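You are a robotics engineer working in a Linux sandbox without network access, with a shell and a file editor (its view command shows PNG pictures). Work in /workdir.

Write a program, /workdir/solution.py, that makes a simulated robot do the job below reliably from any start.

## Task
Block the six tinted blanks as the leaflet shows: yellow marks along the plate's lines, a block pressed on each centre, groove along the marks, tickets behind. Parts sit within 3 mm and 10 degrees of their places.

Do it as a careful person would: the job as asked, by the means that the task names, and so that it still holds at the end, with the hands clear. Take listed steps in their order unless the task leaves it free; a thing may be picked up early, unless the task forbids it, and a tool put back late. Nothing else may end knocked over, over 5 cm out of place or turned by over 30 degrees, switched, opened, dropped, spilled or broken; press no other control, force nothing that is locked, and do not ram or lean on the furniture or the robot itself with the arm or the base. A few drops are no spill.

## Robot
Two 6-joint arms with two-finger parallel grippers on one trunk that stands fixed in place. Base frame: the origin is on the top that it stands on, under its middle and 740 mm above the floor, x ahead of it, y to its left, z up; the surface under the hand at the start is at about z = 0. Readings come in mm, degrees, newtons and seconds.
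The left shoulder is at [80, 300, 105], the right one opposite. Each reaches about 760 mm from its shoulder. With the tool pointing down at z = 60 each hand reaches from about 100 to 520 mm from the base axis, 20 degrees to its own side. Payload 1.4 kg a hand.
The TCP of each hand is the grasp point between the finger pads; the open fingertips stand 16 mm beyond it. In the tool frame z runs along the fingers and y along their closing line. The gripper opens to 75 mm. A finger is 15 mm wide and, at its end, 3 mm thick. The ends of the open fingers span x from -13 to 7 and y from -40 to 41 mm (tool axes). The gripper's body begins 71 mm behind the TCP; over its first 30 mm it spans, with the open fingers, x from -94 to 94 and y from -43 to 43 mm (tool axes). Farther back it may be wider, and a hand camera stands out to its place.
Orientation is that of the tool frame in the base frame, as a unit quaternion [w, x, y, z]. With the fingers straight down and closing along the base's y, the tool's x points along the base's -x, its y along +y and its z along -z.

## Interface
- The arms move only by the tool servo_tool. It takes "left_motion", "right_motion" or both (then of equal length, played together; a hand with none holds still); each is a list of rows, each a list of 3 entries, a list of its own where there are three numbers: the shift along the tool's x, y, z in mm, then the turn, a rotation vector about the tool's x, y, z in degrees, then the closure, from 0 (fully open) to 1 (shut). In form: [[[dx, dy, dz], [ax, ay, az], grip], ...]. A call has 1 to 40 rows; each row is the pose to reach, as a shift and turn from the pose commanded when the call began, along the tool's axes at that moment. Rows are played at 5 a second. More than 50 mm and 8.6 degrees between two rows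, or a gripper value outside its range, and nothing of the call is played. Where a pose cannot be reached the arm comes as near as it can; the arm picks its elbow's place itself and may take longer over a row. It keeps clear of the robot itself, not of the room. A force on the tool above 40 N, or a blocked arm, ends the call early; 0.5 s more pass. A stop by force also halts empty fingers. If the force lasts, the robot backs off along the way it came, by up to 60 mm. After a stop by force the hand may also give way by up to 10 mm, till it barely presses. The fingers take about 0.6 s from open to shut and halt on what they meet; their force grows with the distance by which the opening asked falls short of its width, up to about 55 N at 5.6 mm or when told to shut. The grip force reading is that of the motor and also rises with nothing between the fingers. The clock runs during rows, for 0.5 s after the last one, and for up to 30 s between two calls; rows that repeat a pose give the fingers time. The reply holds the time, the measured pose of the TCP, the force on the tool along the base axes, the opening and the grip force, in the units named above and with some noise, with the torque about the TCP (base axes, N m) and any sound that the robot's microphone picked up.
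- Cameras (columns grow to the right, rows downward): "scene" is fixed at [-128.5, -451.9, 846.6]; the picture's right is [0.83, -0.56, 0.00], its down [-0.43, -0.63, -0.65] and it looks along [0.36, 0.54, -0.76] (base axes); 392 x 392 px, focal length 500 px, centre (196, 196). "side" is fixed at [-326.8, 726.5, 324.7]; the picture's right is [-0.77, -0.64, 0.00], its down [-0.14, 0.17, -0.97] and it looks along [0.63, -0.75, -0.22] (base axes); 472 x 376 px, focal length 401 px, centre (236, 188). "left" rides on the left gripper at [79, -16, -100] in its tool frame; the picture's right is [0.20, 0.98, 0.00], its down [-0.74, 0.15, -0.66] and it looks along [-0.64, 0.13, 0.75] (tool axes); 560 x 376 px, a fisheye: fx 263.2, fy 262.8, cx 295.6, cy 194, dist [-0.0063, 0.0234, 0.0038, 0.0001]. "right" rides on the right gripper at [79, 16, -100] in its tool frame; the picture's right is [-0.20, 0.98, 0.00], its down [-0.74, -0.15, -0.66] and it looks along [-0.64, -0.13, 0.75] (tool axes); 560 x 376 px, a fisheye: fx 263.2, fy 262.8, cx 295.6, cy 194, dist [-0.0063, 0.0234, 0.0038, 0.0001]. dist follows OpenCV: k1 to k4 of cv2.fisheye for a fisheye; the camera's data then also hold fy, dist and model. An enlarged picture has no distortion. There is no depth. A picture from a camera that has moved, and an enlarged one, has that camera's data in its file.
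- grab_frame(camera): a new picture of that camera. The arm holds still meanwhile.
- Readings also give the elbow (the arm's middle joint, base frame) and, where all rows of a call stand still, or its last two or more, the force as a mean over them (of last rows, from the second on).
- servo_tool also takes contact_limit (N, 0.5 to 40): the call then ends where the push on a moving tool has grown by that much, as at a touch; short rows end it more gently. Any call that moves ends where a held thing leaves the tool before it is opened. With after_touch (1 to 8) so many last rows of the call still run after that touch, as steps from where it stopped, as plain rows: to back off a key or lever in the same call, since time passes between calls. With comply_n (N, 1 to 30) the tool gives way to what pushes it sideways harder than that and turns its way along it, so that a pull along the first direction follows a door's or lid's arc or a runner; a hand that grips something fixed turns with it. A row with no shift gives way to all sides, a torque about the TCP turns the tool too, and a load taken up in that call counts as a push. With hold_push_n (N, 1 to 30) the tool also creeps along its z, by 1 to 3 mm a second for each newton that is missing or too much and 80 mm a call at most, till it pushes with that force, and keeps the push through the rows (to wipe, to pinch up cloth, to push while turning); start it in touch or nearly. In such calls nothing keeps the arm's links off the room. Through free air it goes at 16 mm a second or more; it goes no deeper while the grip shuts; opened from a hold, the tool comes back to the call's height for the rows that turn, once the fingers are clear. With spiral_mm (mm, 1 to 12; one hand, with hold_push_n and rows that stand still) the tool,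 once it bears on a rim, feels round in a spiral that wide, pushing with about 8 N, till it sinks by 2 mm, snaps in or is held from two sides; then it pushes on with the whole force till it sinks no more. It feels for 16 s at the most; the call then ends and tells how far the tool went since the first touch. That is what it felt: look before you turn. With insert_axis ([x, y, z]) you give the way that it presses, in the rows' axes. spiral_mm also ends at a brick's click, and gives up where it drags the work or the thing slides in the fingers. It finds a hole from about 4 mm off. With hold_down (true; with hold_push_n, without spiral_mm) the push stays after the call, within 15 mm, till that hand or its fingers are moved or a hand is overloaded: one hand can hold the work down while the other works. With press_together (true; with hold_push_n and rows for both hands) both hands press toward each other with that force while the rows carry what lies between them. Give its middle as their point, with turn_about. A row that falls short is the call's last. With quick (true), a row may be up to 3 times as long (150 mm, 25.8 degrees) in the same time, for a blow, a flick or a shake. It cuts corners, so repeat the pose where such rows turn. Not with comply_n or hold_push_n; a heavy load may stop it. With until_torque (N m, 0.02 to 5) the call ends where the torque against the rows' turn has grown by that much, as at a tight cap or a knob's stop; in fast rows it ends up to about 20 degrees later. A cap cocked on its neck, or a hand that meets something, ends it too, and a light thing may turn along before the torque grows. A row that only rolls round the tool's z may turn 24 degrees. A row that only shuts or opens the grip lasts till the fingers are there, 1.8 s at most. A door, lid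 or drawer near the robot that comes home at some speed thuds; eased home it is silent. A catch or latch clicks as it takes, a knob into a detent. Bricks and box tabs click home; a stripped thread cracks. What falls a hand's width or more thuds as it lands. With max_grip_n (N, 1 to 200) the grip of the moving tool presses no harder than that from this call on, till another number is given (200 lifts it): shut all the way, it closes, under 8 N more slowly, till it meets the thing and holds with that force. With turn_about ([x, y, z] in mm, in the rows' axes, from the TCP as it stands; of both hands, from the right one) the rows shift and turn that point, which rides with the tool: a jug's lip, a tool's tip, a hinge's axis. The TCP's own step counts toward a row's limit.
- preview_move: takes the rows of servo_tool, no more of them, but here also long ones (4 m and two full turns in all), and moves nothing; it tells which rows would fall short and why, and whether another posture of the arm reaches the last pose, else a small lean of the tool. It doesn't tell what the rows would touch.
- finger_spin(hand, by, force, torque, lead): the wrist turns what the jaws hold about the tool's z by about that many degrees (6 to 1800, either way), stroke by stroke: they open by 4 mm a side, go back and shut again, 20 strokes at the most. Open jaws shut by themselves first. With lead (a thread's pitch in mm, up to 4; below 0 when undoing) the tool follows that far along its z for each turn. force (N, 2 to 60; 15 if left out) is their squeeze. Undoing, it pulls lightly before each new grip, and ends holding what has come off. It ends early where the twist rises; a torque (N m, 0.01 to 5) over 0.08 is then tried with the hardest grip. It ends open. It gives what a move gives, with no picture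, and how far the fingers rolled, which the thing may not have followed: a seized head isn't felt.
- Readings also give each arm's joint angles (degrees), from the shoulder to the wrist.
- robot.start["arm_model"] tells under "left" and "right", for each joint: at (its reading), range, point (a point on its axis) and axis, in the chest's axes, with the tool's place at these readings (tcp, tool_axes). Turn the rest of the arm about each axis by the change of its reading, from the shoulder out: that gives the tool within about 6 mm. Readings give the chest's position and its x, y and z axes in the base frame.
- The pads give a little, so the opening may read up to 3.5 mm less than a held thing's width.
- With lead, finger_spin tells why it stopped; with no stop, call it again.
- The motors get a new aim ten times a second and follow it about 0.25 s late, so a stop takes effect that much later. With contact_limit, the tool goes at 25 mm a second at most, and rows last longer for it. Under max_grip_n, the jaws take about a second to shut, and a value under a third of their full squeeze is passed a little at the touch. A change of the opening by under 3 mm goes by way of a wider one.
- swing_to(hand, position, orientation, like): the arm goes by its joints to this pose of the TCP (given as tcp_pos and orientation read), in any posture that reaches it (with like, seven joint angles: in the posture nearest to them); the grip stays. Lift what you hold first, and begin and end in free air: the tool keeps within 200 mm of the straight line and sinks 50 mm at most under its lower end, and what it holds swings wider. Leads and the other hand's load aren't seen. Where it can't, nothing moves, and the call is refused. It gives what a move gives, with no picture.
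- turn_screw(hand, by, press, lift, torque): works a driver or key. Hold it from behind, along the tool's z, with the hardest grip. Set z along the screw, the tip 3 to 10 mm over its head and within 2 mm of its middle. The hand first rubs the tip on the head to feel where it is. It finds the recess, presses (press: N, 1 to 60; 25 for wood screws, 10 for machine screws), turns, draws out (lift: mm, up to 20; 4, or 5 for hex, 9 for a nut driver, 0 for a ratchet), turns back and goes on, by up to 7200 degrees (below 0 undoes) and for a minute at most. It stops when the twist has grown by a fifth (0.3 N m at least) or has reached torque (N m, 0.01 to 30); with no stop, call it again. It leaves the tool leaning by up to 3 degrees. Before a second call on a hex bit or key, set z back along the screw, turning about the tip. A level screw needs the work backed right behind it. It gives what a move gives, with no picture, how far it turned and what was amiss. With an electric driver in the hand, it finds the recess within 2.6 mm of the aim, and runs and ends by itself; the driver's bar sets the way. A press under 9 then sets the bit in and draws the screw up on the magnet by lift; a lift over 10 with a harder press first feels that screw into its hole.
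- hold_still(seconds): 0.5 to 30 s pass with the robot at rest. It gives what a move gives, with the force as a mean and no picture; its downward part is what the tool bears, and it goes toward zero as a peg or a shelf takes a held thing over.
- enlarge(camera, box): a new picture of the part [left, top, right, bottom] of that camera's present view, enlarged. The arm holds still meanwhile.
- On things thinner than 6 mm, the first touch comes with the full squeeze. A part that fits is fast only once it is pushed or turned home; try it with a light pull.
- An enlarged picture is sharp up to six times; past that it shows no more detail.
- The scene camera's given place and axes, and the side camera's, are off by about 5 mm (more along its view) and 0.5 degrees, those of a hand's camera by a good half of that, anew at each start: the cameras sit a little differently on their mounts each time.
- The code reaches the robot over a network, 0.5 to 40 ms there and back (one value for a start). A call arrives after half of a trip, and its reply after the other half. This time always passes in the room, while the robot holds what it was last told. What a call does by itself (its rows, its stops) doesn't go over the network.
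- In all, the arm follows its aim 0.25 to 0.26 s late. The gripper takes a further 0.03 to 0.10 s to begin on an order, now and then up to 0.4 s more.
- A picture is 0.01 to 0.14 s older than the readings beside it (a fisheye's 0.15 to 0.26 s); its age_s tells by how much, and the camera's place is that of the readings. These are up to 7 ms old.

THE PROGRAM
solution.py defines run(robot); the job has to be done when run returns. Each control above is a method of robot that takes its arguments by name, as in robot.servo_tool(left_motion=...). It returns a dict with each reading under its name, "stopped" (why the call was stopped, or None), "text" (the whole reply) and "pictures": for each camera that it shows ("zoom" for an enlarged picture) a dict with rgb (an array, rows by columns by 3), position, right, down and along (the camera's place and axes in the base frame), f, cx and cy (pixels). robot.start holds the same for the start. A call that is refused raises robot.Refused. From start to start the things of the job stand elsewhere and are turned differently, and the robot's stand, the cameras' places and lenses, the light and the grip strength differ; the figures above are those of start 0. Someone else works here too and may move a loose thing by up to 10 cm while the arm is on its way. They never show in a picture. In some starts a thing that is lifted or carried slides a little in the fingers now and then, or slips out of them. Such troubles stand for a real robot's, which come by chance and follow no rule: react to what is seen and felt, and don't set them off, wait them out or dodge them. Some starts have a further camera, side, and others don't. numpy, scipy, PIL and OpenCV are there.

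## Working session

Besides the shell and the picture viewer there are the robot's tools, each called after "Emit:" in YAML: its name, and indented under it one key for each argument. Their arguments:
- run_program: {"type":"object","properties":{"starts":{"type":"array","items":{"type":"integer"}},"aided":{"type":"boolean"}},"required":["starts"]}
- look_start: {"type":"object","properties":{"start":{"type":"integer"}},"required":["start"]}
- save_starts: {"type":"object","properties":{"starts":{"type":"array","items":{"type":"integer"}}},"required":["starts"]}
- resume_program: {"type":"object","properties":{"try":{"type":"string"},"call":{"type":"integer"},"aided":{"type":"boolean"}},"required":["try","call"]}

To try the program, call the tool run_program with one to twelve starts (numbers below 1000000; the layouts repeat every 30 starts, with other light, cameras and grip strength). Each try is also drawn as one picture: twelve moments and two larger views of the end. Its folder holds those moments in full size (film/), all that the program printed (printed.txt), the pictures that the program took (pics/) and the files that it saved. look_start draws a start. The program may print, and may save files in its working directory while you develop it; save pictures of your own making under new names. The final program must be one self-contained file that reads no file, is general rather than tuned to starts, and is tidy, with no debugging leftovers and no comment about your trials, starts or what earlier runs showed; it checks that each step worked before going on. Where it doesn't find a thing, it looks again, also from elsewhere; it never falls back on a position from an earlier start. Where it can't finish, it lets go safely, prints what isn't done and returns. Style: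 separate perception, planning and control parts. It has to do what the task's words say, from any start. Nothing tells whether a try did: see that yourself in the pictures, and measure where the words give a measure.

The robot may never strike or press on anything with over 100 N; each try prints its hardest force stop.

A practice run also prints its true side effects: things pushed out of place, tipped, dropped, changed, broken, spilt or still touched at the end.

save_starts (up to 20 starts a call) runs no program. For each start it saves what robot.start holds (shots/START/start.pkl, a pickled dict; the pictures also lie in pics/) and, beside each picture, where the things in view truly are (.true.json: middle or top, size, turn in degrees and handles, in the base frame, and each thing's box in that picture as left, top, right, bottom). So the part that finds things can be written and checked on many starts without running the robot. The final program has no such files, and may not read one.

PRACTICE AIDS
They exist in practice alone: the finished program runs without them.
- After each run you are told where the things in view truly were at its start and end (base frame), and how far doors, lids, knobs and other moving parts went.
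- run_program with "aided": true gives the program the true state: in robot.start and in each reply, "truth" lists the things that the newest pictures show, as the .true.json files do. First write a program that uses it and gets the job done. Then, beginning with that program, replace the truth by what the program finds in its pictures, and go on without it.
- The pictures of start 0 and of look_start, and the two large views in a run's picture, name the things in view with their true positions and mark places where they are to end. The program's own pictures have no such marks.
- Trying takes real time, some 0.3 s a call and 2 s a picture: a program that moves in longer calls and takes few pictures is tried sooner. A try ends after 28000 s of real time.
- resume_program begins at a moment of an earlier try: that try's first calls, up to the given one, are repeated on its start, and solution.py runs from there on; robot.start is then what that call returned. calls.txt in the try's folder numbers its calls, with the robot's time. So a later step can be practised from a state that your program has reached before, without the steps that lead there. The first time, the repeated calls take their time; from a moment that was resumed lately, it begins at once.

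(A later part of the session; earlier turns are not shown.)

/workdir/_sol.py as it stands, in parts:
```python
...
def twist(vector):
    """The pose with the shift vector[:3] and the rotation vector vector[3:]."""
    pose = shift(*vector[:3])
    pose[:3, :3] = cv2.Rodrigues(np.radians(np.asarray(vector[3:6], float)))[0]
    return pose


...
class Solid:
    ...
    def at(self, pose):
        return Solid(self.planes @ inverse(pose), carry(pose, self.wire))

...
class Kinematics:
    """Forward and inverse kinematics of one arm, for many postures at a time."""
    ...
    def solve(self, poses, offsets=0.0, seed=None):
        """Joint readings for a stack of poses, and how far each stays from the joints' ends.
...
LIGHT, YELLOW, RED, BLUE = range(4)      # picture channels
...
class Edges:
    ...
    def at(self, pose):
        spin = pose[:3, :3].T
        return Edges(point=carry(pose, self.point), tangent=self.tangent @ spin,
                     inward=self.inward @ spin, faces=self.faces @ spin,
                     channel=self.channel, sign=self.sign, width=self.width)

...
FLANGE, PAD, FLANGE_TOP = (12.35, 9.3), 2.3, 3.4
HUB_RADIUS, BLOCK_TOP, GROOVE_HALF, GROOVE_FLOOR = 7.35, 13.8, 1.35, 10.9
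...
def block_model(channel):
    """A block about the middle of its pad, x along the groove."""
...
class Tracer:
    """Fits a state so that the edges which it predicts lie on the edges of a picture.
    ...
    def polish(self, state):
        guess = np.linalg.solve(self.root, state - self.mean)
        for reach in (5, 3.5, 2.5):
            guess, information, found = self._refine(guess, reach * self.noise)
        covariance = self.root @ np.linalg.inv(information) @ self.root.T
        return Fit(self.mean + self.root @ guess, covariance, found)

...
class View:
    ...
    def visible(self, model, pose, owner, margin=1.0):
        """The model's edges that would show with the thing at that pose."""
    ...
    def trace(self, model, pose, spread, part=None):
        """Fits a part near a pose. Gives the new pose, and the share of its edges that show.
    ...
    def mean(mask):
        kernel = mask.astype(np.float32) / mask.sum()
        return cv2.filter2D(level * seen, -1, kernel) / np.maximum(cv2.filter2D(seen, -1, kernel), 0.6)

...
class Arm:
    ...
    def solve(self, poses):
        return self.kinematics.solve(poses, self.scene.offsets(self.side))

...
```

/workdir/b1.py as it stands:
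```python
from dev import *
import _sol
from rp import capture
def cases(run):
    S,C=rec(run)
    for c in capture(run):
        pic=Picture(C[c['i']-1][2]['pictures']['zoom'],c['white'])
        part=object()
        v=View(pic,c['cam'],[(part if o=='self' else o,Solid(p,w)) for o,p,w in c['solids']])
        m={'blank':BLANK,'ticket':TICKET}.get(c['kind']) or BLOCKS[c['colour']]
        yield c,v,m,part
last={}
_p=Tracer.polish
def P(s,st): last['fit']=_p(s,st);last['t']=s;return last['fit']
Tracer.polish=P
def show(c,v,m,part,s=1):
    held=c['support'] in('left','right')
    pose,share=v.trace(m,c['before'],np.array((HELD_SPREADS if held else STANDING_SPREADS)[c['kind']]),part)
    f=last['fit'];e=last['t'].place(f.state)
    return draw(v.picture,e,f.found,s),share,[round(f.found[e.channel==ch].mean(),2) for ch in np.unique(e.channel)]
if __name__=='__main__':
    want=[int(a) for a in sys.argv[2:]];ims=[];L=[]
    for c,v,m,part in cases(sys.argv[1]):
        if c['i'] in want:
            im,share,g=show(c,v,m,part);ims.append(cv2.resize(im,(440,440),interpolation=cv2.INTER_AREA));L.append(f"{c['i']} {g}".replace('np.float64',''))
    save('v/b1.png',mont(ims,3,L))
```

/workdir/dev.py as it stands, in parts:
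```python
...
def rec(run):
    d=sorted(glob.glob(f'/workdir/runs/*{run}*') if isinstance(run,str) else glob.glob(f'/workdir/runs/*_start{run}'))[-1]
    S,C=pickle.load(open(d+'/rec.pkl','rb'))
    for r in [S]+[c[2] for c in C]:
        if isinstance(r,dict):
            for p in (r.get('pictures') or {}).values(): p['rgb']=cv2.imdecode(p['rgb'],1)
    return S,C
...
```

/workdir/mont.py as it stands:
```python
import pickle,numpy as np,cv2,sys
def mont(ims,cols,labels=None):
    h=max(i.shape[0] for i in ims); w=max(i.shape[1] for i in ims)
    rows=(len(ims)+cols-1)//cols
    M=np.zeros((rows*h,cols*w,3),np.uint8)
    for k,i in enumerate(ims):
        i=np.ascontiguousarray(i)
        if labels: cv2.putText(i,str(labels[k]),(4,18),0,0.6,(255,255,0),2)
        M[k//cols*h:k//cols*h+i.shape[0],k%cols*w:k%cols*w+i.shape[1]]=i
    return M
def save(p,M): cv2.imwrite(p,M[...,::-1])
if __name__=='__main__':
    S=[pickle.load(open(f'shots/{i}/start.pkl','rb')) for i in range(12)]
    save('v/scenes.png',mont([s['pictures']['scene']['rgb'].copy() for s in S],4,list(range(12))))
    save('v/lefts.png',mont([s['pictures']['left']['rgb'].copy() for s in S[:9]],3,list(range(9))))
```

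Emit:
run_program:
  starts: [30,33,43,58]

```text
start 30: the program ran to its end; ended at 641 s after 628 calls; force stops 0; side effects: none; picture: runs/019_start30/film.png
truly, at the start (base frame, mm): tinted blank middle [274.0, 259.0, 24.0], turned -51.0 degrees; edging block middle [254.0, 335.0, 16.0], turned -86.0 degrees; tinted blank middle [351.0, -120.0, 24.0], turned -141.0 degrees; edging block middle [160.0, -184.0, 16.0], turned 59.0 degrees; job ticket middle [457.0, 336.0, 33.0], turned -86.0 degrees; tinted blank middle [181.0, -117.0, 24.0], turned -11.0 degrees; edging block middle [299.0, 338.0, 16.0], turned -86.0 degrees; tinted blank middle [359.0, 264.0, 24.0], turned -111.0 degrees; edging block middle [209.0, -194.0, 16.0], turned -91.0 degrees; job ticket middle [492.0, 338.0, 33.0], turned -86.0 degrees; tinted blank middle [444.0, 270.0, 24.0], turned -26.0 degrees; edging block middle [344.0, 341.0, 16.0], turned -86.0 degrees; tinted blank middle [266.0, -118.0, 24.0], turned -71.0 degrees; edging block middle [254.0, -195.0, 16.0], turned -91.0 degrees; job ticket middle [387.0, 331.0, 33.0], turned -86.0 degrees; right safety lens middle [358.0, -306.0, 23.0], turned -90.0 degrees
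truly, at the end (base frame, mm): tinted blank middle [313.0, 166.0, 26.0], turned -90.0 degrees; edging block middle [313.0, 166.0, 36.0], turned -90.0 degrees; tinted blank middle [392.0, 164.0, 26.0], turned -90.0 degrees; edging block middle [393.0, 165.0, 36.0], turned 90.0 degrees; job ticket middle [453.0, 6.0, 35.0], turned -90.0 degrees; tinted blank middle [392.0, 85.0, 26.0], turned -90.0 degrees; edging block middle [311.0, 85.0, 36.0], turned -89.0 degrees; tinted blank middle [312.0, 85.0, 26.0], turned -90.0 degrees; edging block middle [392.0, 85.0, 36.0], turned -90.0 degrees; job ticket middle [453.0, 86.0, 35.0], turned -90.0 degrees; tinted blank middle [392.0, 6.0, 26.0], turned 89.0 degrees; edging block middle [314.0, 6.0, 36.0], turned -91.0 degrees; tinted blank middle [313.0, 7.0, 26.0], turned 89.0 degrees; edging block middle [395.0, 5.0, 36.0], turned 89.0 degrees; job ticket middle [453.0, 166.0, 35.0], turned -90.0 degrees; blank board middle [367.0, 299.0, 11.0], turned -86.0 degrees
truly, parts that move: teal right temple turns from 0 (shut) to 89 (open) degrees: 0 at the start, 0 to 0 on the way, 0 at the end; left frame hinge turns from 0 (shut) to 80 (open) degrees: 0 at the start, 0 to 0 on the way, 0 at the end
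Not done: the block on the back green blank

start 33: the program ran to its end; ended at 756 s after 737 calls; force stops 0; side effects: none; picture: runs/019_start33/film.png
truly, at the start (base frame, mm): tinted blank middle [252.0, 287.0, 24.0], turned -56.0 degrees; edging block middle [238.0, 364.0, 16.0], turned -91.0 degrees; tinted blank middle [455.0, -113.0, 24.0], turned -140.0 degrees; edging block middle [270.0, -188.0, 16.0], turned -90.0 degrees; job ticket middle [440.0, 349.0, 33.0], turned -91.0 degrees; tinted blank middle [285.0, -111.0, 24.0], turned -10.0 degrees; edging block middle [283.0, 363.0, 16.0], turned -91.0 degrees; tinted blank middle [337.0, 285.0, 24.0], turned -116.0 degrees; edging block middle [315.0, -189.0, 16.0], turned -90.0 degrees; job ticket middle [475.0, 348.0, 33.0], turned -91.0 degrees; tinted blank middle [422.0, 284.0, 24.0], turned -31.0 degrees; edging block middle [333.0, 349.0, 16.0], turned 75.0 degrees; tinted blank middle [370.0, -112.0, 24.0], turned -70.0 degrees; edging block middle [360.0, -189.0, 16.0], turned -90.0 degrees; job ticket middle [370.0, 350.0, 33.0], turned -91.0 degrees; right safety lens middle [358.0, -306.0, 23.0], turned -90.0 degrees
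truly, at the end (base frame, mm): tinted blank middle [393.0, 165.0, 26.0], turned -90.0 degrees; edging block middle [313.0, 86.0, 36.0], turned -90.0 degrees; tinted blank middle [313.0, 164.0, 26.0], turned -89.0 degrees; edging block middle [396.0, 165.0, 36.0], turned -85.0 degrees; job ticket middle [453.0, 6.0, 35.0], turned -90.0 degrees; tinted blank middle [393.0, 86.0, 26.0], turned 90.0 degrees; edging block middle [313.0, 5.0, 36.0], turned -91.0 degrees; tinted blank middle [313.0, 86.0, 26.0], turned -90.0 degrees; edging block middle [393.0, 6.0, 36.0], turned -91.0 degrees; job ticket middle [453.0, 84.0, 35.0], turned -90.0 degrees; tinted blank middle [313.0, 6.0, 26.0], turned -91.0 degrees; edging block middle [313.0, 164.0, 36.0], turned 91.0 degrees; tinted blank middle [393.0, 5.0, 26.0], turned -90.0 degrees; edging block middle [397.0, 89.0, 36.0], turned -93.0 degrees; job ticket middle [454.0, 165.0, 35.0], turned -90.0 degrees; blank board middle [346.0, 319.0, 11.0], turned -91.0 degrees
truly, parts that move: teal right temple turns from 0 (shut) to 89 (open) degrees: 0 at the start, 0 to 0 on the way, 0 at the end; left frame hinge turns from 0 (shut) to 80 (open) degrees: 0 at the start, 0 to 0 on the way, 0 at the end
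Trying again for the block on the back grey blank: the blue block is not where it was
Trying again for the block on the back grey blank: the blue block is not where it was
Trying again for the block on the back grey blank: the blue block is not where it was
Trying again for the block on the back grey blank: the blue block is not where it was
Not done: the block on the back grey blank
Not done: the block on the back brown blank

start 43: the program ran to its end; ended at 617 s after 612 calls; force stops 0; side effects: none; picture: runs/019_start43/film.png
truly, at the start (base frame, mm): tinted blank middle [239.0, 379.0, 24.0], turned -56.0 degrees; edging block middle [210.0, 449.0, 16.0], turned -47.0 degrees; tinted blank middle [268.0, -18.0, 24.0], turned -140.0 degrees; edging block middle [83.0, -95.0, 16.0], turned -90.0 degrees; job ticket middle [427.0, 441.0, 33.0], turned -91.0 degrees; tinted blank middle [98.0, -18.0, 24.0], turned -10.0 degrees; edging block middle [270.0, 455.0, 16.0], turned -91.0 degrees; tinted blank middle [324.0, 378.0, 24.0], turned -116.0 degrees; edging block middle [128.0, -95.0, 16.0], turned -90.0 degrees; job ticket middle [462.0, 441.0, 33.0], turned -91.0 degrees; tinted blank middle [409.0, 376.0, 24.0], turned -31.0 degrees; edging block middle [315.0, 455.0, 16.0], turned -91.0 degrees; tinted blank middle [183.0, -18.0, 24.0], turned -70.0 degrees; edging block middle [173.0, -95.0, 16.0], turned -90.0 degrees; job ticket middle [357.0, 442.0, 33.0], turned -91.0 degrees; teal right temple middle [200.0, 629.0, 7.0], turned to 0.0 degrees (shut 0.0, open 89.0)
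truly, at the end (base frame, mm): tinted blank middle [262.0, 266.0, 26.0], turned -90.0 degrees; edging block middle [262.0, 106.0, 36.0], turned -91.0 degrees; tinted blank middle [343.0, 264.0, 26.0], turned -90.0 degrees; edging block middle [343.0, 265.0, 36.0], turned -89.0 degrees; job ticket middle [403.0, 106.0, 35.0], turned -90.0 degrees; tinted blank middle [343.0, 186.0, 26.0], turned -90.0 degrees; edging block middle [263.0, 186.0, 36.0], turned 90.0 degrees; tinted blank middle [263.0, 186.0, 26.0], turned 90.0 degrees; edging block middle [343.0, 186.0, 36.0], turned -90.0 degrees; job ticket middle [404.0, 186.0, 35.0], turned -90.0 degrees; tinted blank middle [262.0, 105.0, 26.0], turned -91.0 degrees; edging block middle [262.0, 266.0, 36.0], turned -90.0 degrees; tinted blank middle [342.0, 105.0, 26.0], turned -90.0 degrees; edging block middle [341.0, 106.0, 36.0], turned -90.0 degrees; job ticket middle [403.0, 266.0, 35.0], turned -90.0 degrees; frame front middle [301.0, -385.0, 28.0], turned -90.0 degrees
truly, parts that move: teal right temple turns from 0 (shut) to 89 (open) degrees: 0 at the start, 0 to 0 on the way, 0 at the end; left frame hinge turns from 0 (shut) to 80 (open) degrees: 0 at the start, 0 to 0 on the way, 0 at the end

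start 58: the program ran to its end; ended at 454 s after 469 calls; force stops 0; side effects: none; picture: runs/019_start58/film.png
truly, at the start (base frame, mm): tinted blank middle [274.0, 233.0, 24.0], turned -56.0 degrees; edging block middle [260.0, 311.0, 16.0], turned -91.0 degrees; tinted blank middle [333.0, -148.0, 24.0], turned -148.0 degrees; edging block middle [140.0, -200.0, 16.0], turned -98.0 degrees; job ticket middle [462.0, 296.0, 33.0], turned -91.0 degrees; tinted blank middle [165.0, -126.0, 24.0], turned -18.0 degrees; edging block middle [305.0, 310.0, 16.0], turned -91.0 degrees; tinted blank middle [359.0, 232.0, 24.0], turned -116.0 degrees; edging block middle [184.0, -206.0, 16.0], turned -98.0 degrees; job ticket middle [497.0, 295.0, 33.0], turned -91.0 degrees; tinted blank middle [444.0, 231.0, 24.0], turned -31.0 degrees; edging block middle [350.0, 309.0, 16.0], turned -91.0 degrees; tinted blank middle [249.0, -137.0, 24.0], turned -78.0 degrees; edging block middle [229.0, -212.0, 16.0], turned -98.0 degrees; job ticket middle [392.0, 297.0, 33.0], turned -91.0 degrees; blank board middle [370.0, 266.0, 11.0], turned -91.0 degrees
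truly, at the end (base frame, mm): tinted blank middle [392.0, 115.0, 26.0], turned -90.0 degrees; edging block middle [312.0, 114.0, 36.0], turned -90.0 degrees; tinted blank middle [312.0, 114.0, 26.0], turned -90.0 degrees; edging block middle [392.0, 33.0, 36.0], turned -92.0 degrees; job ticket middle [462.0, 296.0, 33.0], turned -91.0 degrees; tinted blank middle [393.0, 35.0, 26.0], turned 89.0 degrees; edging block middle [313.0, 36.0, 36.0], turned -90.0 degrees; tinted blank middle [314.0, 36.0, 26.0], turned -90.0 degrees; edging block middle [185.0, -207.0, 16.0], turned -97.0 degrees; job ticket middle [497.0, 295.0, 33.0], turned -91.0 degrees; tinted blank middle [312.0, -44.0, 26.0], turned -91.0 degrees; edging block middle [313.0, -43.0, 36.0], turned -91.0 degrees; tinted blank middle [394.0, -44.0, 26.0], turned -90.0 degrees; edging block middle [230.0, -213.0, 16.0], turned -97.0 degrees; job ticket middle [392.0, 297.0, 33.0], turned -91.0 degrees; blank board middle [255.0, -173.0, 10.0], turned -97.0 degrees
truly, parts that move: teal right temple turns from 0 (shut) to 89 (open) degrees: 0 at the start, 0 to 0 on the way, 0 at the end
Trying again for the block on the back grey blank: a move of the left arm was refused: row 1 steps farther than a row can; nothing moved
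Starting over: a move of the left arm was refused: row 1 steps farther than a row can; nothing moved
Starting over: a move of the left arm was refused: row 1 steps farther than a row can; nothing moved
Starting over: a move of the left arm was refused: row 1 steps farther than a row can; nothing moved
Not done: the block on the back grey blank
Not done: the block on the back green blank
Not done: the grey ticket
Not done: the brown ticket
Not done: the green ticket
```

```bash
cd /workdir; ls -la --time-style=full-iso runs/*/log.txt | tail -4
```

```text
-rw-r--r-- 1 agent agent 13893 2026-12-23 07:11:49.201851390 +0000 runs/019_start30/log.txt
-rw-r--r-- 1 agent agent 18181 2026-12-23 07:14:35.144134480 +0000 runs/019_start33/log.txt
-rw-r--r-- 1 agent agent 14477 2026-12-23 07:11:21.470221554 +0000 runs/019_start43/log.txt
-rw-r--r-- 1 agent agent 11752 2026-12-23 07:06:49.245640924 +0000 runs/019_start58/log.txt
```

```bash
cd /workdir && echo ---30; awk '/PICK.*blue/{n++} n>=1' runs/019_start30/log.txt | awk '/PICK.*ticket/{exit} 1' | cut -c1-130; echo ---58; grep -n -B8 -A3 -m1 'setback' runs/019_start58/log.txt | cut -c1-140
```

```text
---30
PICK #301 blue block left lean 5 cost 1.7 [160 -180 9] sag [0.3 -0.1 -0.2 0.1 0.1 0.4] fr [0.2 0.8 0.5 0.6 0.5 0.4]
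   #305 al 0.85 block 0.73 hand[-1.1 3.0 20.8 -1.1 -0.1 2.4]
   #309 al 0.92 block 0.59 hand[-0.9 -0.6 2.2 0.1 0.0 -0.2]
    nudge 2x [-0.2 1.1 -0.1] -> [0.7 0.3 -0.1]
   #314 al 0.97 block 0.77 hand[0.1 0.6 -3.4 -0.1 -0.3 -0.0]
    nudge 0x [0.0 -0.3 0.0] -> [0.0 -0.3 0.0]
   #317 al 0.94 block 0.76 hand[0.1 0.1 -1.7 0.2 -0.2 0.0]
   #321 al 0.91 block 0.52 w13.5 held[0.1 -0.2 10.3]
   #324 al 0.89 block 0.57 miss[-0.7 4.1 35.2 -0.2 0.2 -0.1] F[1 -0 1]
   #327 al 0.82 block 0.56 miss[-2.4 -2.4 12.9 -2.8 0.2 0.1] F[1 -1 1]
    nudge 8x [0.2 1.7 0.2] -> [0.6 1.7 0.3]
   #337 al 0.81 block 0.74 miss[-0.4 -3.1 14.8 -3.7 -0.1 -0.2] F[2 -1 0]
    nudge 4x [0.7 -0.1 0.0] -> [-0.2 -0.0 0.1]
   #343 al 0.83 block 0.83 miss[-0.5 -4.6 16.9 -4.9 -0.1 0.0] F[-1 1 -1]
  #345 push 24 [0.3 0.1 20.7]
   #350 al 0.83 block 0.85 AT[1.1 -0.4 -0.4]
PICK #350 blue block left lean 15 cost 2.1 [209 -191 9] sag [0.2 -0.3 -0.5 0.2 0.1 0.2] fr [0.2 0.8 0.6 0.7 0.5 0.4]
   #354 al 0.75 block 0.96 hand[-4.9 -0.6 21.0 -0.7 0.5 -2.0]
   #358 al 0.70 block 1.00 hand[-2.3 -0.6 3.4 -0.2 -0.1 0.3]
    nudge 3x [-0.7 2.2 0.0] -> [0.3 -0.2 0.1]
   #364 al 0.70 block 1.00 hand[0.1 -0.4 2.0 -1.0 -0.3 0.5]
   #368 al 0.74 block 0.80 w13.5 held[2.2 0.2 15.4]
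   #371 al 0.81 block 0.80 miss[-2.7 -0.9 31.5 0.9 -0.2 0.1] F[1 -2 1]
   #374 al 0.77 block 0.86 miss[-1.0 -2.5 7.7 -1.1 0.5 0.0] F[3 -2 0]
  #376 push 24 [-2.8 1.6 20.2]
   #381 al 0.78 block 0.73 AT[0.3 -0.5 0.3]
PICK #383 blue block right lean 0 cost 1.8 [255 -192 9] sag [-0.3 -0.1 0.2 -0.0 0.0 -0.1] fr [0.3 0.6 0.6 0.6 0.4 0.4]
   #387 al 0.79 block 0.77 hand[-0.1 -1.0 23.9 -0.5 -0.1 0.5]
   #390 al 0.80 block 0.80 hand[-0.3 -1.9 -0.3 -0.2 0.0 0.5]
   #394 al 0.80 block 0.78 w13.5 held[-1.8 -0.4 10.6]
   #398 al 0.73 block 0.65 miss[-0.6 0.8 41.7 0.0 -0.5 0.1] F[2 1 1]
   #401 al 0.70 block 0.79 miss[2.7 0.5 1.9 -0.3 -0.1 -0.3] F[4 4 1]
    nudge 5x [-2.0 -1.9 0.5] -> [0.1 -0.2 -0.1]
   #409 al 0.71 block 0.79 miss[0.0 1.7 5.0 0.1 0.8 -0.3] F[1 1 0]
   #409 al 0.71 blank 0.62
    nudge 8x [-1.6 -0.6 -1.3] -> [0.5 -1.0 -0.3]
   #419 al 0.72 block 0.79 miss[-0.4 1.8 4.1 0.5 1.1 -0.5] F[-1 -2 -1]
  #421 push 24 [-1.6 -1.3 21.1]
   #426 al 0.72 block 0.65 d[0.7 1.8 0.1 -0.1 0.0 -1.6] AT[0.7 1.8 -1.6]
---58
165-    nudge 8x [-1.1 0.7 0.6] -> [-1.5 1.2 0.3]
166-   #442 al 0.86 block 0.75 miss[-1.3 -0.4 15.8 -1.9 0.5 -0.4] F[1 -1 0]
167-    nudge 8x [-1.7 0.7 0.3] -> [-0.6 0.8 0.3]
168-   #452 al 0.87 block 0.72 miss[-2.8 -3.1 18.2 -2.2 0.3 -0.7] F[-1 0 0]
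169-  #454 push 24 [1.4 -0.6 21.9]
170-   #459 al 0.90 block 0.64 d[-1.7 1.3 0.1 0.1 -0.0 0.9] AT[-1.7 1.3 0.9]
171-PICK #459 blue block left lean 15 cost 2.6 [197 -199 9] sag [0.1 -0.2 -0.3 0.2 0.0 0.0] fr [0.1 0.8 0.5 0.6 0.4 0.3]
172-   #462 al 0.83 block 0.99 hand[23.6 16.4 68.7 -0.1 -2.3 3.3]
173:!! setback #463 a move of the left arm was refused: row 1 steps farther than a row can; nothing moved
174-!! setback #464 a move of the left arm was refused: row 1 steps farther than a row can; nothing moved
175-!! setback #466 a move of the left arm was refused: row 1 steps farther than a row can; nothing moved
176-!! setback #468 a move of the left arm was refused: row 1 steps farther than a row can; nothing moved
```

```bash
cd /workdir && awk '/PICK.*blue/{n++} n>=1' runs/019_start33/log.txt | awk '/PICK.*ticket/{exit} 1' | cut -c1-130
```

```text
PICK #309 blue block left lean 20 cost 3.1 [262 -196 9] sag [-0.0 -0.2 0.1 -0.0 -0.1 -0.1] fr [0.2 0.7 0.5 0.5 0.4 0.3]
   #312 al 0.78 block 1.00 hand[0.1 -0.1 28.5 0.1 0.0 0.4]
   #315 al 0.78 block 0.88 hand[-0.3 1.0 -3.8 -0.0 0.8 0.6]
    nudge 0x [-0.4 0.3 0.3] -> [-0.4 0.3 0.3]
   #318 al 0.76 block 0.87 hand[-0.2 1.0 -3.6 0.1 0.8 0.8]
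    nudge 0x [-0.3 0.5 0.5] -> [-0.3 0.5 0.5]
   #321 al 0.76 block 0.88 hand[-0.1 0.7 -3.1 0.1 0.7 0.7]
    nudge 0x [-0.1 0.3 0.4] -> [-0.1 0.3 0.4]
   #324 al 0.77 block 0.86 hand[0.6 -0.7 0.0 0.1 0.3 0.5]
   #328 al 0.74 block 0.41 d[0.6 0.7 -0.4 -1.6 0.6 -1.4] w13.6 held[2.9 0.0 12.9]
!! setback #328 the blue block is not where it was
PUT BACK #328
   #331 al 0.71 block 0.41 d[0.8 1.0 -0.1 -1.2 0.6 -1.2] miss[-1.1 -0.4 32.2 -0.0 0.2 -0.2] F[-2 4 -0]
!! setback #331 the blue block is not where it was
STOCK #335 ['block'] [263 -198 261 -195]
  id #338 blank [364 -335 0] NO 0.07
  id #339 block [261 -193 9] blue 0.00 0.88
PICK #339 blue block left lean 20 cost 3.0 [262 -195 9] sag [-0.1 -0.5 0.3 -0.3 -0.1 -0.1] fr [0.1 0.7 0.4 0.3 0.4 0.3]
   #342 al 0.78 block 1.00 hand[-0.5 1.7 20.5 0.2 1.1 0.8]
   #345 al 0.77 block 0.87 hand[0.7 0.9 1.7 0.5 0.0 0.6]
   #349 al 0.75 block 0.44 d[0.8 0.3 0.1 -3.6 -0.1 -0.9] w13.3 held[2.8 0.0 14.9]
!! setback #349 the blue block is not where it was
PUT BACK #349
   #352 al 0.74 block 0.44 d[0.7 0.3 0.1 -3.6 -0.1 -0.9] miss[0.4 -0.7 31.4 -0.2 0.2 0.0] F[-1 3 -1]
!! setback #352 the blue block is not where it was
STOCK #356 ['block'] [262 -197 261 -195]
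  id #359 blank [364 -333 0] NO 0.00
  id #360 block [262 -192 9] blue 0.00 0.92
PICK #360 blue block left lean 20 cost 2.8 [262 -194 9] sag [-0.1 -0.5 0.3 -0.1 -0.1 -0.1] fr [0.1 0.9 0.6 0.4 0.4 0.3]
   #363 al 0.76 block 1.00 hand[-1.5 2.2 20.0 0.2 0.9 1.0]
   #367 al 0.77 block 0.86 hand[-0.5 0.8 2.3 0.5 0.1 0.8]
    nudge 2x [-1.0 0.9 0.5] -> [0.4 0.5 0.5]
   #372 al 0.76 block 0.86 hand[1.0 -1.2 3.6 0.6 -0.4 0.6]
    nudge 1x [1.2 0.2 0.5] -> [-0.5 0.8 0.5]
   #376 al 0.78 block 0.86 hand[-0.6 2.0 -2.7 0.2 0.4 0.5]
    nudge 3x [-1.6 0.3 0.3] -> [-0.2 0.4 0.4]
   #382 al 0.77 block 0.88 hand[0.0 0.3 3.1 0.6 -0.3 0.7]
    nudge 0x [-0.5 0.6 0.5] -> [-0.5 0.6 0.5]
   #387 al 0.74 block 0.44 d[0.9 1.2 -0.0 -2.0 0.7 -1.1] w13.3 held[1.8 0.0 14.9]
!! setback #387 the blue block is not where it was
PUT BACK #387
   #390 al 0.76 block 0.44 d[0.8 1.1 -0.2 -1.3 0.6 -1.0] miss[0.4 -1.1 32.3 -0.1 0.1 0.1] F[-2 2 -2]
!! setback #390 the blue block is not where it was
STOCK #394 ['block'] [263 -195 262 -194]
  id #397 blank [364 -335 0] NO 0.05
  id #398 block [262 -191 9] blue 0.00 0.89
PICK #398 blue block left lean 20 cost 2.8 [263 -193 9] sag [-0.1 -0.4 -0.1 -0.0 -0.2 -0.2] fr [0.1 1.0 0.7 0.4 0.4 0.3]
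   #401 al 0.78 block 0.99 hand[-2.5 2.3 20.7 0.4 0.9 0.7]
   #405 al 0.77 block 0.87 hand[-0.5 0.0 3.9 0.3 0.1 0.4]
    nudge 0x [-0.7 0.8 0.3] -> [-0.7 0.8 0.3]
   #408 al 0.79 block 0.85 hand[0.3 -0.7 3.0 0.4 -0.1 0.6]
    nudge 0x [0.5 0.5 0.4] -> [0.5 0.5 0.4]
   #411 al 0.79 block 0.86 hand[0.6 -1.3 1.5 0.4 0.0 0.4]
   #415 al 0.76 block 0.46 d[0.7 0.5 1.2 -3.9 1.0 -1.8] w13.3 held[4.3 0.0 16.0]
!! setback #415 the blue block is not where it was
PUT BACK #415
   #418 al 0.75 block 0.46 d[0.7 0.6 1.2 -3.2 1.0 -1.8] miss[-1.0 -1.1 31.0 -0.2 0.2 0.1] F[-1 1 -0]
!! setback #418 the blue block is not where it was
STOCK #422 ['block'] [264 -196 263 -193]
  id #425 blank [365 -335 0] NO 0.02
  id #426 block [262 -189 9] blue 0.00 0.86
PICK #426 blue block left lean 20 cost 2.8 [263 -191 9] sag [-0.1 -0.2 -0.6 0.2 -0.2 -0.2] fr [0.1 1.0 0.4 0.4 0.4 0.4]
   #429 al 0.76 block 0.99 hand[-1.0 -0.5 28.4 0.3 -0.3 0.4]
   #432 al 0.76 block 0.99 hand[-0.5 -0.2 3.3 -0.1 -0.0 0.1]
    nudge 0x [-0.5 0.5 0.0] -> [-0.5 0.5 0.0]
   #435 al 0.74 block 0.97 hand[-0.4 -1.0 -0.3 -0.1 0.4 0.2]
   #439 al 0.75 block 0.69 d[-0.5 0.3 6.5 0.9 6.7 -2.7] w13.6 held[4.0 0.3 10.6]
   #442 al 0.82 block 0.68 miss[-0.2 3.4 34.5 -0.6 0.9 -0.9] F[-2 -0 1]
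   #442 al 0.82 blank 0.88 d[-1.5 0.5 0.4 -0.1 0.1 -0.2]
   #445 al 0.77 block 0.70 miss[-0.8 -1.6 9.3 -1.2 1.1 -0.7] F[-0 0 1]
    nudge 5x [-1.4 1.2 1.2] -> [-0.3 0.3 0.3]
   #452 al 0.80 block 0.70 miss[-0.2 -1.9 9.7 -1.2 1.4 -1.1] F[1 0 1]
    nudge 6x [-0.3 0.7 0.5] -> [-0.0 -0.2 0.2]
   #460 al 0.79 block 0.70 miss[-1.3 -1.5 10.3 -1.0 1.7 -0.8] F[1 -0 -1]
    nudge 1x [-0.3 1.0 0.4] -> [-0.3 0.1 0.1]
   #463 al 0.80 block 0.71 miss[-1.0 -1.5 10.7 -1.0 1.7 -0.5] F[-1 -0 -0]
    nudge 8x [-0.9 0.7 0.3] -> [0.9 0.2 0.1]
   #473 al 0.79 block 0.73 miss[-1.3 -2.8 11.5 -1.3 2.0 -0.4] F[-0 0 -1]
   #473 al 0.79 blank 0.66
    nudge 5x [1.2 -0.4 -0.4] -> [-0.3 0.0 0.2]
   #480 al 0.79 block 0.73 miss[-0.3 -2.0 11.6 -1.0 1.6 -0.4] F[0 1 0]
   #480 al 0.79 blank 0.64
  #482 push 24 [0.2 -0.5 22.0]
   #487 al 0.83 block 0.87 d[-1.0 -3.7 0.4 -0.0 0.1 4.3] AT[-1.0 -3.7 4.3]
PICK #489 blue block right lean 0 cost 1.8 [305 -197 9] sag [0.0 0.1 -0.4 0.3 -0.0 0.2] fr [0.2 0.9 0.7 0.7 0.4 0.4]
   #493 al 0.82 block 0.90 hand[-7.1 0.6 23.8 0.6 -0.8 1.2]
   #497 al 0.82 block 0.77 hand[0.1 0.2 0.5 -0.2 -0.1 -0.0]
   #501 al 0.83 block 0.66 w13.6 held[0.2 -0.2 11.7]
   #504 al 0.95 block 0.70 miss[-4.0 -3.8 27.5 0.1 0.0 -0.5] F[2 3 1]
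   #507 al 0.87 block 0.67 miss[-0.6 -0.6 7.2 -0.5 -0.6 -0.3] F[5 5 2]
    nudge 2x [-1.3 -0.9 -0.1] -> [0.0 0.1 -0.1]
   #511 al 0.97 block 0.69 miss[1.2 -0.2 7.1 -0.4 -0.9 -0.1] F[-2 -1 -0]
  #513 push 24 [-0.2 -0.3 21.1]
   #518 al 0.96 block 0.67 AT[0.7 0.2 -0.4]
   #518 al 0.96 blank 0.69
PICK #518 blue block right lean 15 cost 3.0 [351 -199 9] sag [-0.0 0.1 -0.4 0.1 -0.0 0.1] fr [0.1 0.8 0.6 0.6 0.4 0.3]
   #521 al 0.81 block 0.96 hand[-0.6 0.3 27.7 0.7 -0.3 2.1]
   #524 al 0.74 block 0.99 hand[1.0 0.7 1.5 -0.3 0.0 0.1]
   #528 al 0.80 block 0.78 w13.6 held[2.5 -0.0 14.1]
   #531 al 0.80 block 0.66 miss[-4.9 0.2 24.5 0.6 0.8 -0.2] F[-5 -6 -2]
   #531 al 0.80 blank 0.61 d[-1.7 1.5 -0.6 0.1 0.2 -0.1]
   #534 al 0.81 block 0.70 miss[1.0 -2.8 6.8 -0.7 -0.7 -0.2] F[5 5 2]
    nudge 8x [-0.2 -0.5 0.7] -> [-0.3 -0.4 0.2]
   #544 al 0.82 block 0.62 d[-0.8 2.0 2.7 1.5 -4.8 1.8] miss[2.3 0.7 13.1 0.9 -6.3 2.3] F[-7 -8 -3]
   #544 al 0.82 blank 0.43 d[3.8 -2.6 0.4 -0.1 0.0 0.9]
    nudge 8x [-4.9 2.5 0.7] -> [0.2 0.3 0.3]
   #554 al 0.83 block 0.71 miss[-1.0 0.3 18.1 -0.6 -7.7 0.9] F[6 5 3]
   #554 al 0.83 blank 0.72 d[-3.5 3.0 0.5 -0.0 -0.3 0.3]
    nudge 8x [1.0 -0.1 0.3] -> [-1.1 -0.8 0.4]
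   #564 al 0.79 block 0.69 miss[0.8 -2.2 20.1 -0.4 -7.4 1.0] F[-3 -4 -2]
    nudge 8x [-1.0 -0.3 0.6] -> [-0.4 -0.7 0.2]
   #574 al 0.84 block 0.71 miss[1.8 -2.1 19.8 -0.5 -7.7 0.5] F[-3 -4 -2]
   #574 al 0.84 blank 0.49
    nudge 5x [-1.1 0.1 0.4] -> [-0.0 0.4 -0.0]
   #581 al 0.81 block 0.80 miss[1.4 -1.3 22.7 -0.7 -8.4 0.2] F[4 4 2]
  #583 push 24 [-3.3 -3.9 19.7]
  #584 push 28 [-1.5 -1.7 25.7]
   #589 al 0.77 block 0.72 d[3.2 -5.3 0.2 0.1 -0.0 -3.8] AT[3.2 -5.3 -3.8]
```

```bash
cd /workdir && cat > zs.py <<'E'
# zs.py run call...  : shows the pictures of those calls
from dev import *
S,C=rec(sys.argv[1]);ims=[];L=[]
size=int(sys.argv[2])
for a in sys.argv[3:]:
    r=C[int(a)-1][2]
    for k,p in (r.get('pictures') or {}).items():
        im=p['rgb'];s=size/max(im.shape[:2]);ims.append(cv2.resize((255*(im/255.)**.7).astype(np.uint8),None,fx=s,fy=s,interpolation=cv2.INTER_AREA));L.append(a)
save('v/zs.png',mont(ims,min(len(ims),1320//size),L))
E
(python3 rp.py 019_start33 & python3 rp.py 019_start30; wait); python3 - <<'E'
from dev import *
S,C=rec('019_start58')
for i in (459,460,461,462):
    n,k,r=C[i]
    print(i+1,n, (r['text'][:700] if i in(459,) else '') if isinstance(r,dict) else r)
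    if n=='servo_tool': print(len(k['left_motion']),np.round(k['left_motion'][0][0]),np.round(k['left_motion'][-1][0]))
E
```

```text
Not done: the block on the back green blank
157
Trying again for the block on the back grey blank: the blue block is not where it was
Trying again for the block on the back grey blank: the blue block is not where it was
Trying again for the block on the back grey blank: the blue block is not where it was
Trying again for the block on the back grey blank: the blue block is not where it was
Not done: the block on the back grey blank
Not done: the block on the back brown blank
192
460 servo_tool time: 450.6
left_tcp_pos: [203.8, -193.5, 108.8]
left_orientation: [0.121, 0.662, 0.729, -0.127]
left_contact_force: [0.1, -0.4, 1.1]
left_torque: [0.05, 0.02, -0.05]
left_grip_width: 28.3
left_gripper_force: 0.2
left_joint angles: [72.9, 60.8, 0.0, 15.7, 84.0, 84.6, -10.8]
left_elbow: [133.1, 61.0, 233.9]
left hand out of reach, approached as far as the arm can: row 15 (row 15: joint 4 at its end (1 is at the shoulder); short by 27.0 mm and 3.0 degrees)
right_tcp_pos: [150.9, -453.0, 157.2]
right_orientation: [-0.022, 0.515, 0.857, 0.011]
right_contact_force: [-0.5, 0.3, -0.6]
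right_torque: [-0.01, -0.02, 0.02]
right_grip_width: 66.8
right_gripper_force: 0.1
right_joint angles: [-59.7, -8.0
21 [ -4.  -1. -14.] [-286.  -60.  125.]
461 grab_frame 
462 enlarge 
463 servo_tool ('refused', 'row 1 steps farther than a row can; nothing moved')
8 [-12.  17. -50.] [-5. -4. 10.]
```

```bash
cd /workdir && python3 b1.py 019_start33 328 415 439 480 487 531 && cp v/b1.png v/b1a.png && python3 b1.py 019_start30 321 337 398 419 426 374 && python3 - <<'E'
from dev import *
S,C=rec('019_start58')
print(C[459][2]['stopped'], [k for k in C[459][2]])
print(S['arm_model']['left']['range'])
K=Kinematics(S,'left')
for n,k,r in C[440:460]:
    if n=='servo_tool' and 'out of reach' in r['text']: print(r['text'].split('\n')[9])
# reconstruct commanded rows
print([l for l in C[459][2]['text'].split('\n') if 'reach' in l])
print(C[456][2]['left_joint angles'],C[456][2]['left_tcp_pos'])
E
```

```text
None ['stopped', 'text', 'time', 'left_tcp_pos', 'left_orientation', 'left_contact_force', 'left_torque', 'left_grip_width', 'left_gripper_force', 'left_joint angles', 'left_elbow', 'left hand out of reach, approached as far as the arm can', 'right_tcp_pos', 'right_orientation', 'right_contact_force', 'right_torque', 'right_grip_width', 'right_gripper_force', 'right_joint angles', 'right_elbow', "left joints allow a turn about the tool's z of", 'chest position', 'chest axes', 'pictures']
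[[-148.0, 173.0], [-88.0, 118.0], [0.0, 0.0], [2.0, 175.0], [-88.0, 88.0], [2.0, 178.0], [-118.0, 118.0]]
left hand out of reach, approached as far as the arm can: row 15 (row 15: joint 4 at its end (1 is at the shoulder); short by 27.0 mm and 3.0 degrees)
['left hand out of reach, approached as far as the arm can: row 15 (row 15: joint 4 at its end (1 is at the shoulder); short by 27.0 mm and 3.0 degrees)']
[37.6, 37.9, 0.0, 62.5, 80.2, 72.0, -82.9] [391.4, 32.0, 82.7]
```

View /workdir/v/b1a.png

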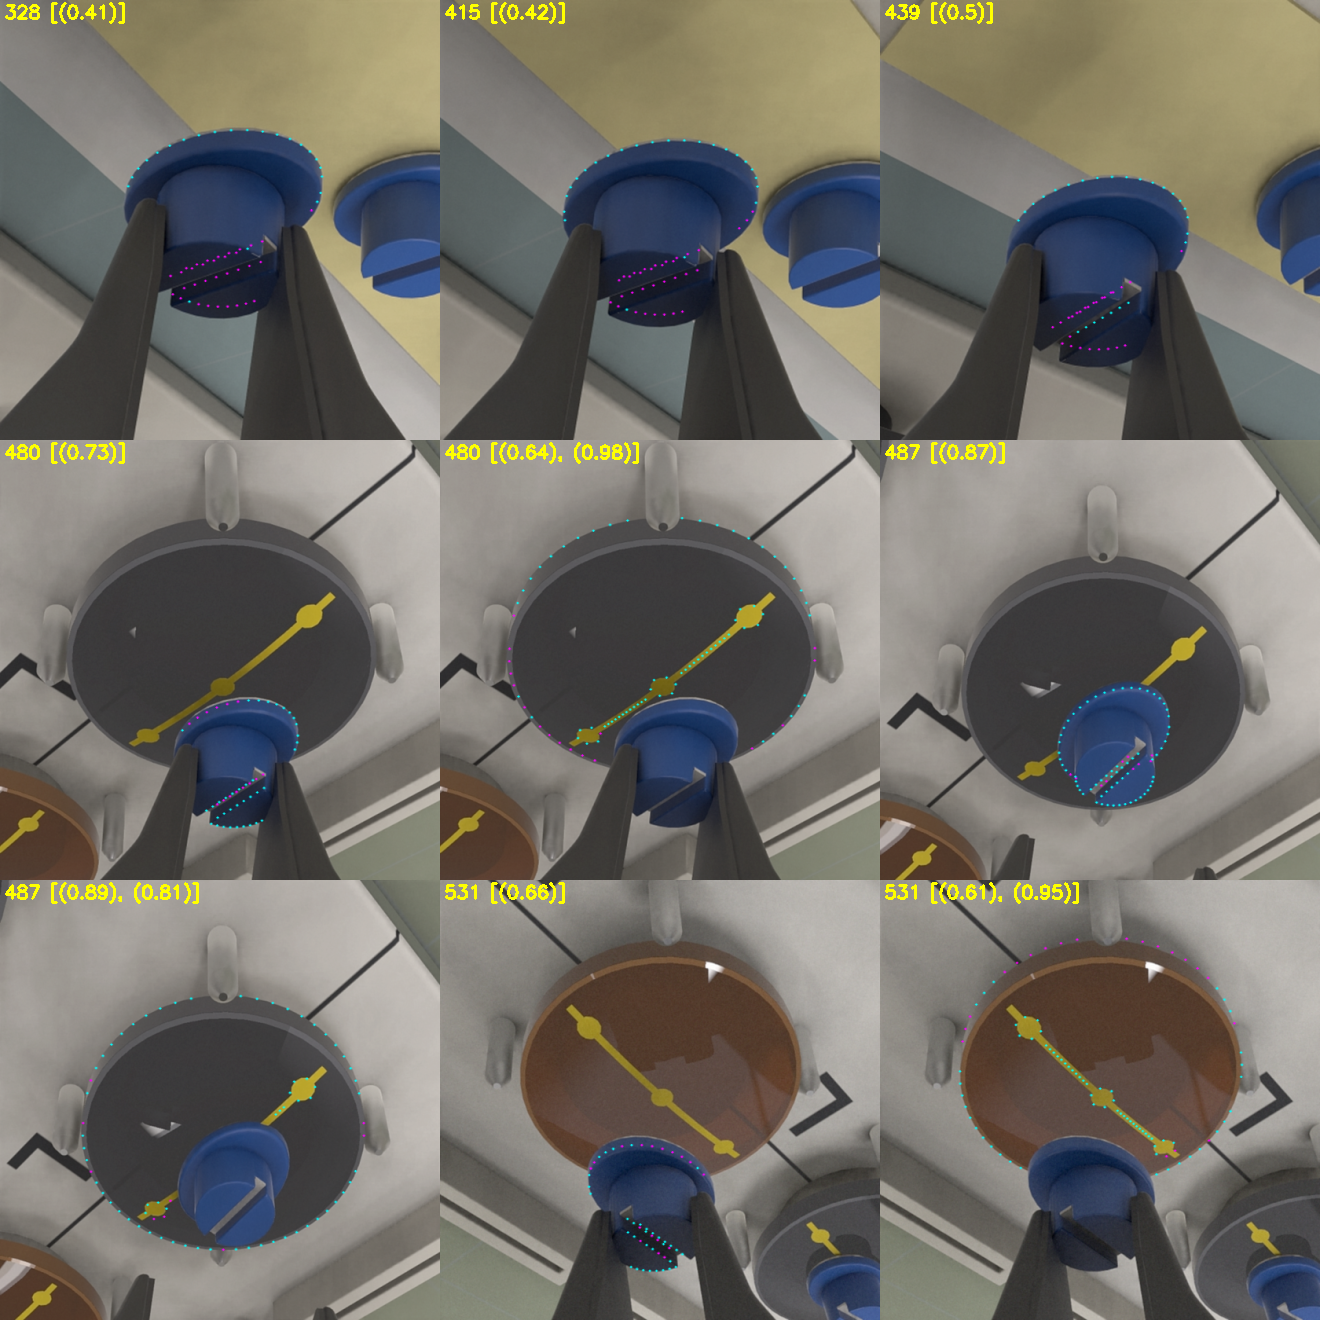

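```bash
cd /workdir && python3 - <<'E'
from dev import *
S,C=rec('019_start33')
ims=[]
for a in (324,328,435,439):
    im=C[a-1][2]['pictures']['zoom']['rgb'];print(im.shape)
    h=im.shape[0];c=im[int(h*.2):int(h*.8),int(h*.2):int(h*1)]
    ims.append(cv2.resize((255*(c/255.)**.55).astype(np.uint8),(640,480),interpolation=cv2.INTER_CUBIC))
save('v/zs.png',mont(ims,2))
E
```

```text
(560, 560, 3)
(560, 560, 3)
(560, 560, 3)
(560, 560, 3)
```

View /workdir/v/zs.png

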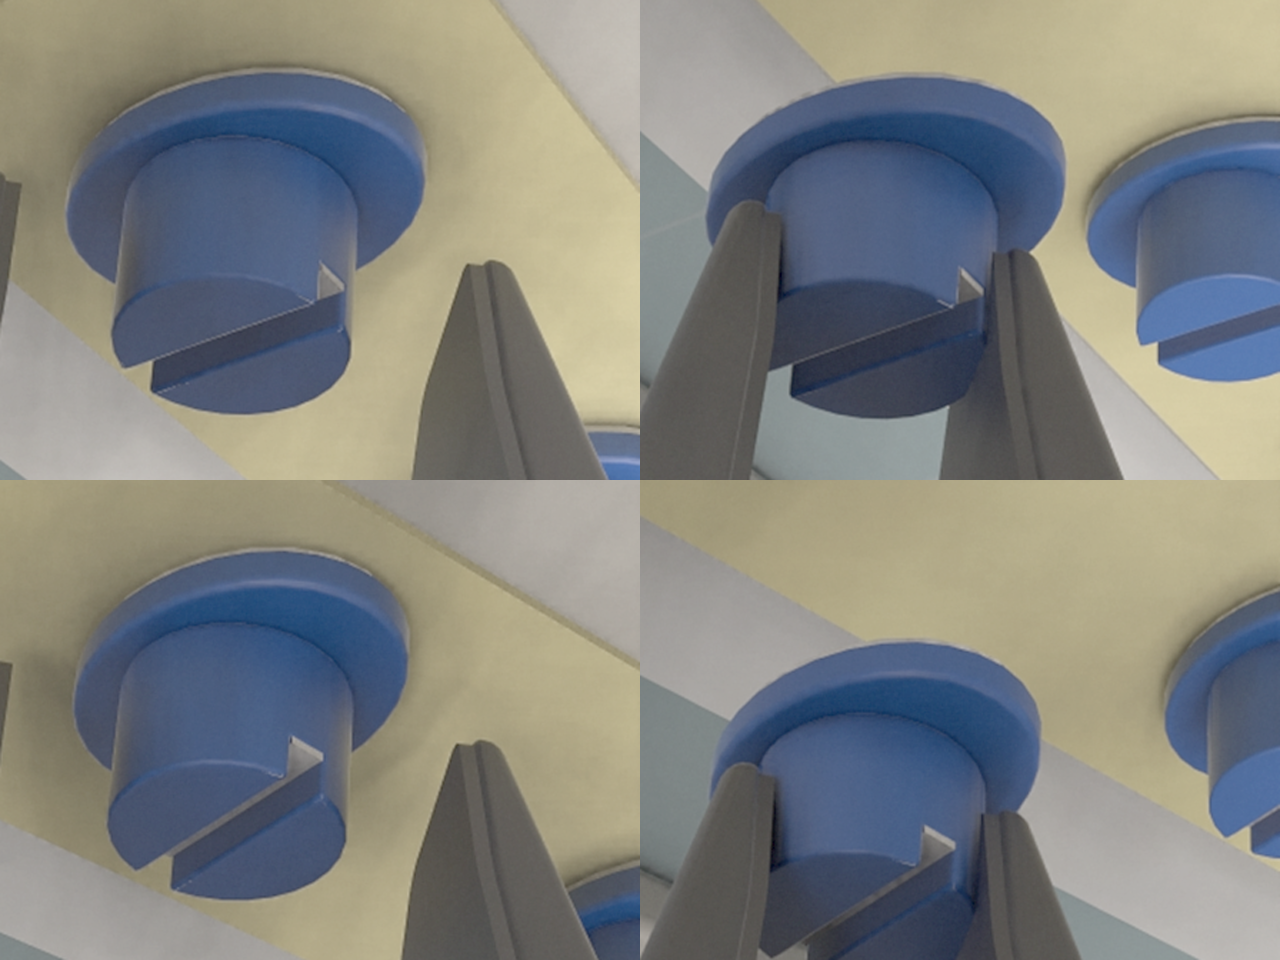

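```bash
cd /workdir && cat > b3.py <<'E'
from b1 import *
names='PAD FLANGE_TOP FX FY HUB_RADIUS GROOVE_HALF GROOVE_FLOOR'.split()
def setp(p):
    _sol.PAD,_sol.FLANGE_TOP=p[:2];_sol.FLANGE=tuple(p[2:4]);_sol.HUB_RADIUS,_sol.GROOVE_HALF,_sol.GROOVE_FLOOR=p[4:7]
def model(p,ch): setp(p);return _sol.block_model(ch)
p=np.array([0.9,3.7,12.4,9.4,7.4,1.35,10.9])
CS=[x for run in ('019_start33','019_start30','018') for x in cases(run) if x[0]['kind']=='block' and 'board' in x[0]['support']]
print(len(CS))
for it in range(3):
    M={c:model(p,ch) for c,ch in (('red',RED),('blue',BLUE))}
    D=[(model(p+0.02*e,RED).edges.point-M['red'].edges.point)/0.02 for e in np.eye(7)];D=np.array(D)
    H=np.zeros((7,7));g=np.zeros(7);sh=[];dz=[]
    for c,v,_,part in CS:
        m=M[c['colour']];m.edges.sign=m.edges.sign.copy()
        pose,share=v.trace(m,c['after'],np.array((3,3,2,.5,.5,8)),part)
        sh.append(share);dz.append(pose[2,3]-9.4)
        if share<.7: continue
        vis=v.visible(m,pose,part);idx=[np.argmin(np.abs(m.edges.point-q).sum(1)+np.abs(m.edges.inward-i).sum(1)) for q,i in zip(vis.point,vis.inward)]
        def place(s):
            e=vis[np.arange(len(vis))];e.point=e.point+np.einsum('k,knj->nj',s[6:],D[:,idx]);return e.at(v.to_camera@pose@twist(s[:6]))
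        f=Tracer(v.picture,place,np.zeros(13),np.diag(np.square([3,3,1.5,.7,.7,8]+[.5]*7))).polish(np.zeros(13))
        I=np.linalg.inv(f.covariance[6:,6:]);H+=I-np.eye(7)/.25;g+=I@f.state[6:]
    d=np.linalg.solve(H+np.eye(7),g);p=p+d
    print(dict(zip(names,p.round(2).tolist())),'sd',np.sqrt(np.diag(np.linalg.inv(H))),'share',np.percentile(sh,[0,10,50]),'dz',np.mean(dz).round(2),np.std(dz).round(2))
E
time python3 b3.py
```

```text
59Traceback (most recent call last):
  File "/workdir/b3.py", line 10, in <module>
    M={c:model(p,ch) for c,ch in (('red',RED),('blue',BLUE))}
         ~~~~~^^^^^^
  File "/workdir/b3.py", line 5, in model
    def model(p,ch): setp(p);return _sol.block_model(ch)
                     ~~~~^^^
  File "/workdir/b3.py", line 4, in setp
    _sol.PAD,_sol.FLANGE_TOP=p[:2];_sol.FLANGE=tuple(p[2:4]);_sol.HUB_RADIUS,_sol.GROOVE_HALF,_sol.GROOVE_FLOOR=p[4:7]
    ^^^^
NameError: name '_sol' is not defined

real	0m12.303s
user	0m10.638s
sys	0m1.791s
```

```bash
cd /workdir && sed -i '1a import _sol' b3.py && time python3 b3.py
```

```text
59
{'PAD': 0.68, 'FLANGE_TOP': 3.03, 'FX': 12.37, 'FY': 9.37, 'HUB_RADIUS': 7.41, 'GROOVE_HALF': 1.31, 'GROOVE_FLOOR': 11.38} sd [0.07 0.09 0.04 0.03 0.02 0.02 0.09] share [0.73 0.76 0.87] dz 0.95 0.36
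{'PAD': 0.63, 'FLANGE_TOP': 2.91, 'FX': 12.38, 'FY': 9.38, 'HUB_RADIUS': 7.42, 'GROOVE_HALF': 1.31, 'GROOVE_FLOOR': 11.41} sd [0.07 0.08 0.04 0.03 0.02 0.02 0.08] share [0.73 0.76 0.88] dz 0.88 0.39
{'PAD': 0.61, 'FLANGE_TOP': 2.88, 'FX': 12.4, 'FY': 9.4, 'HUB_RADIUS': 7.43, 'GROOVE_HALF': 1.31, 'GROOVE_FLOOR': 11.41} sd [0.07 0.08 0.04 0.03 0.02 0.02 0.08] share [0.73 0.76 0.88] dz 0.75 0.4
real	0m31.627s
user	0m48.540s
sys	0m1.782s
```

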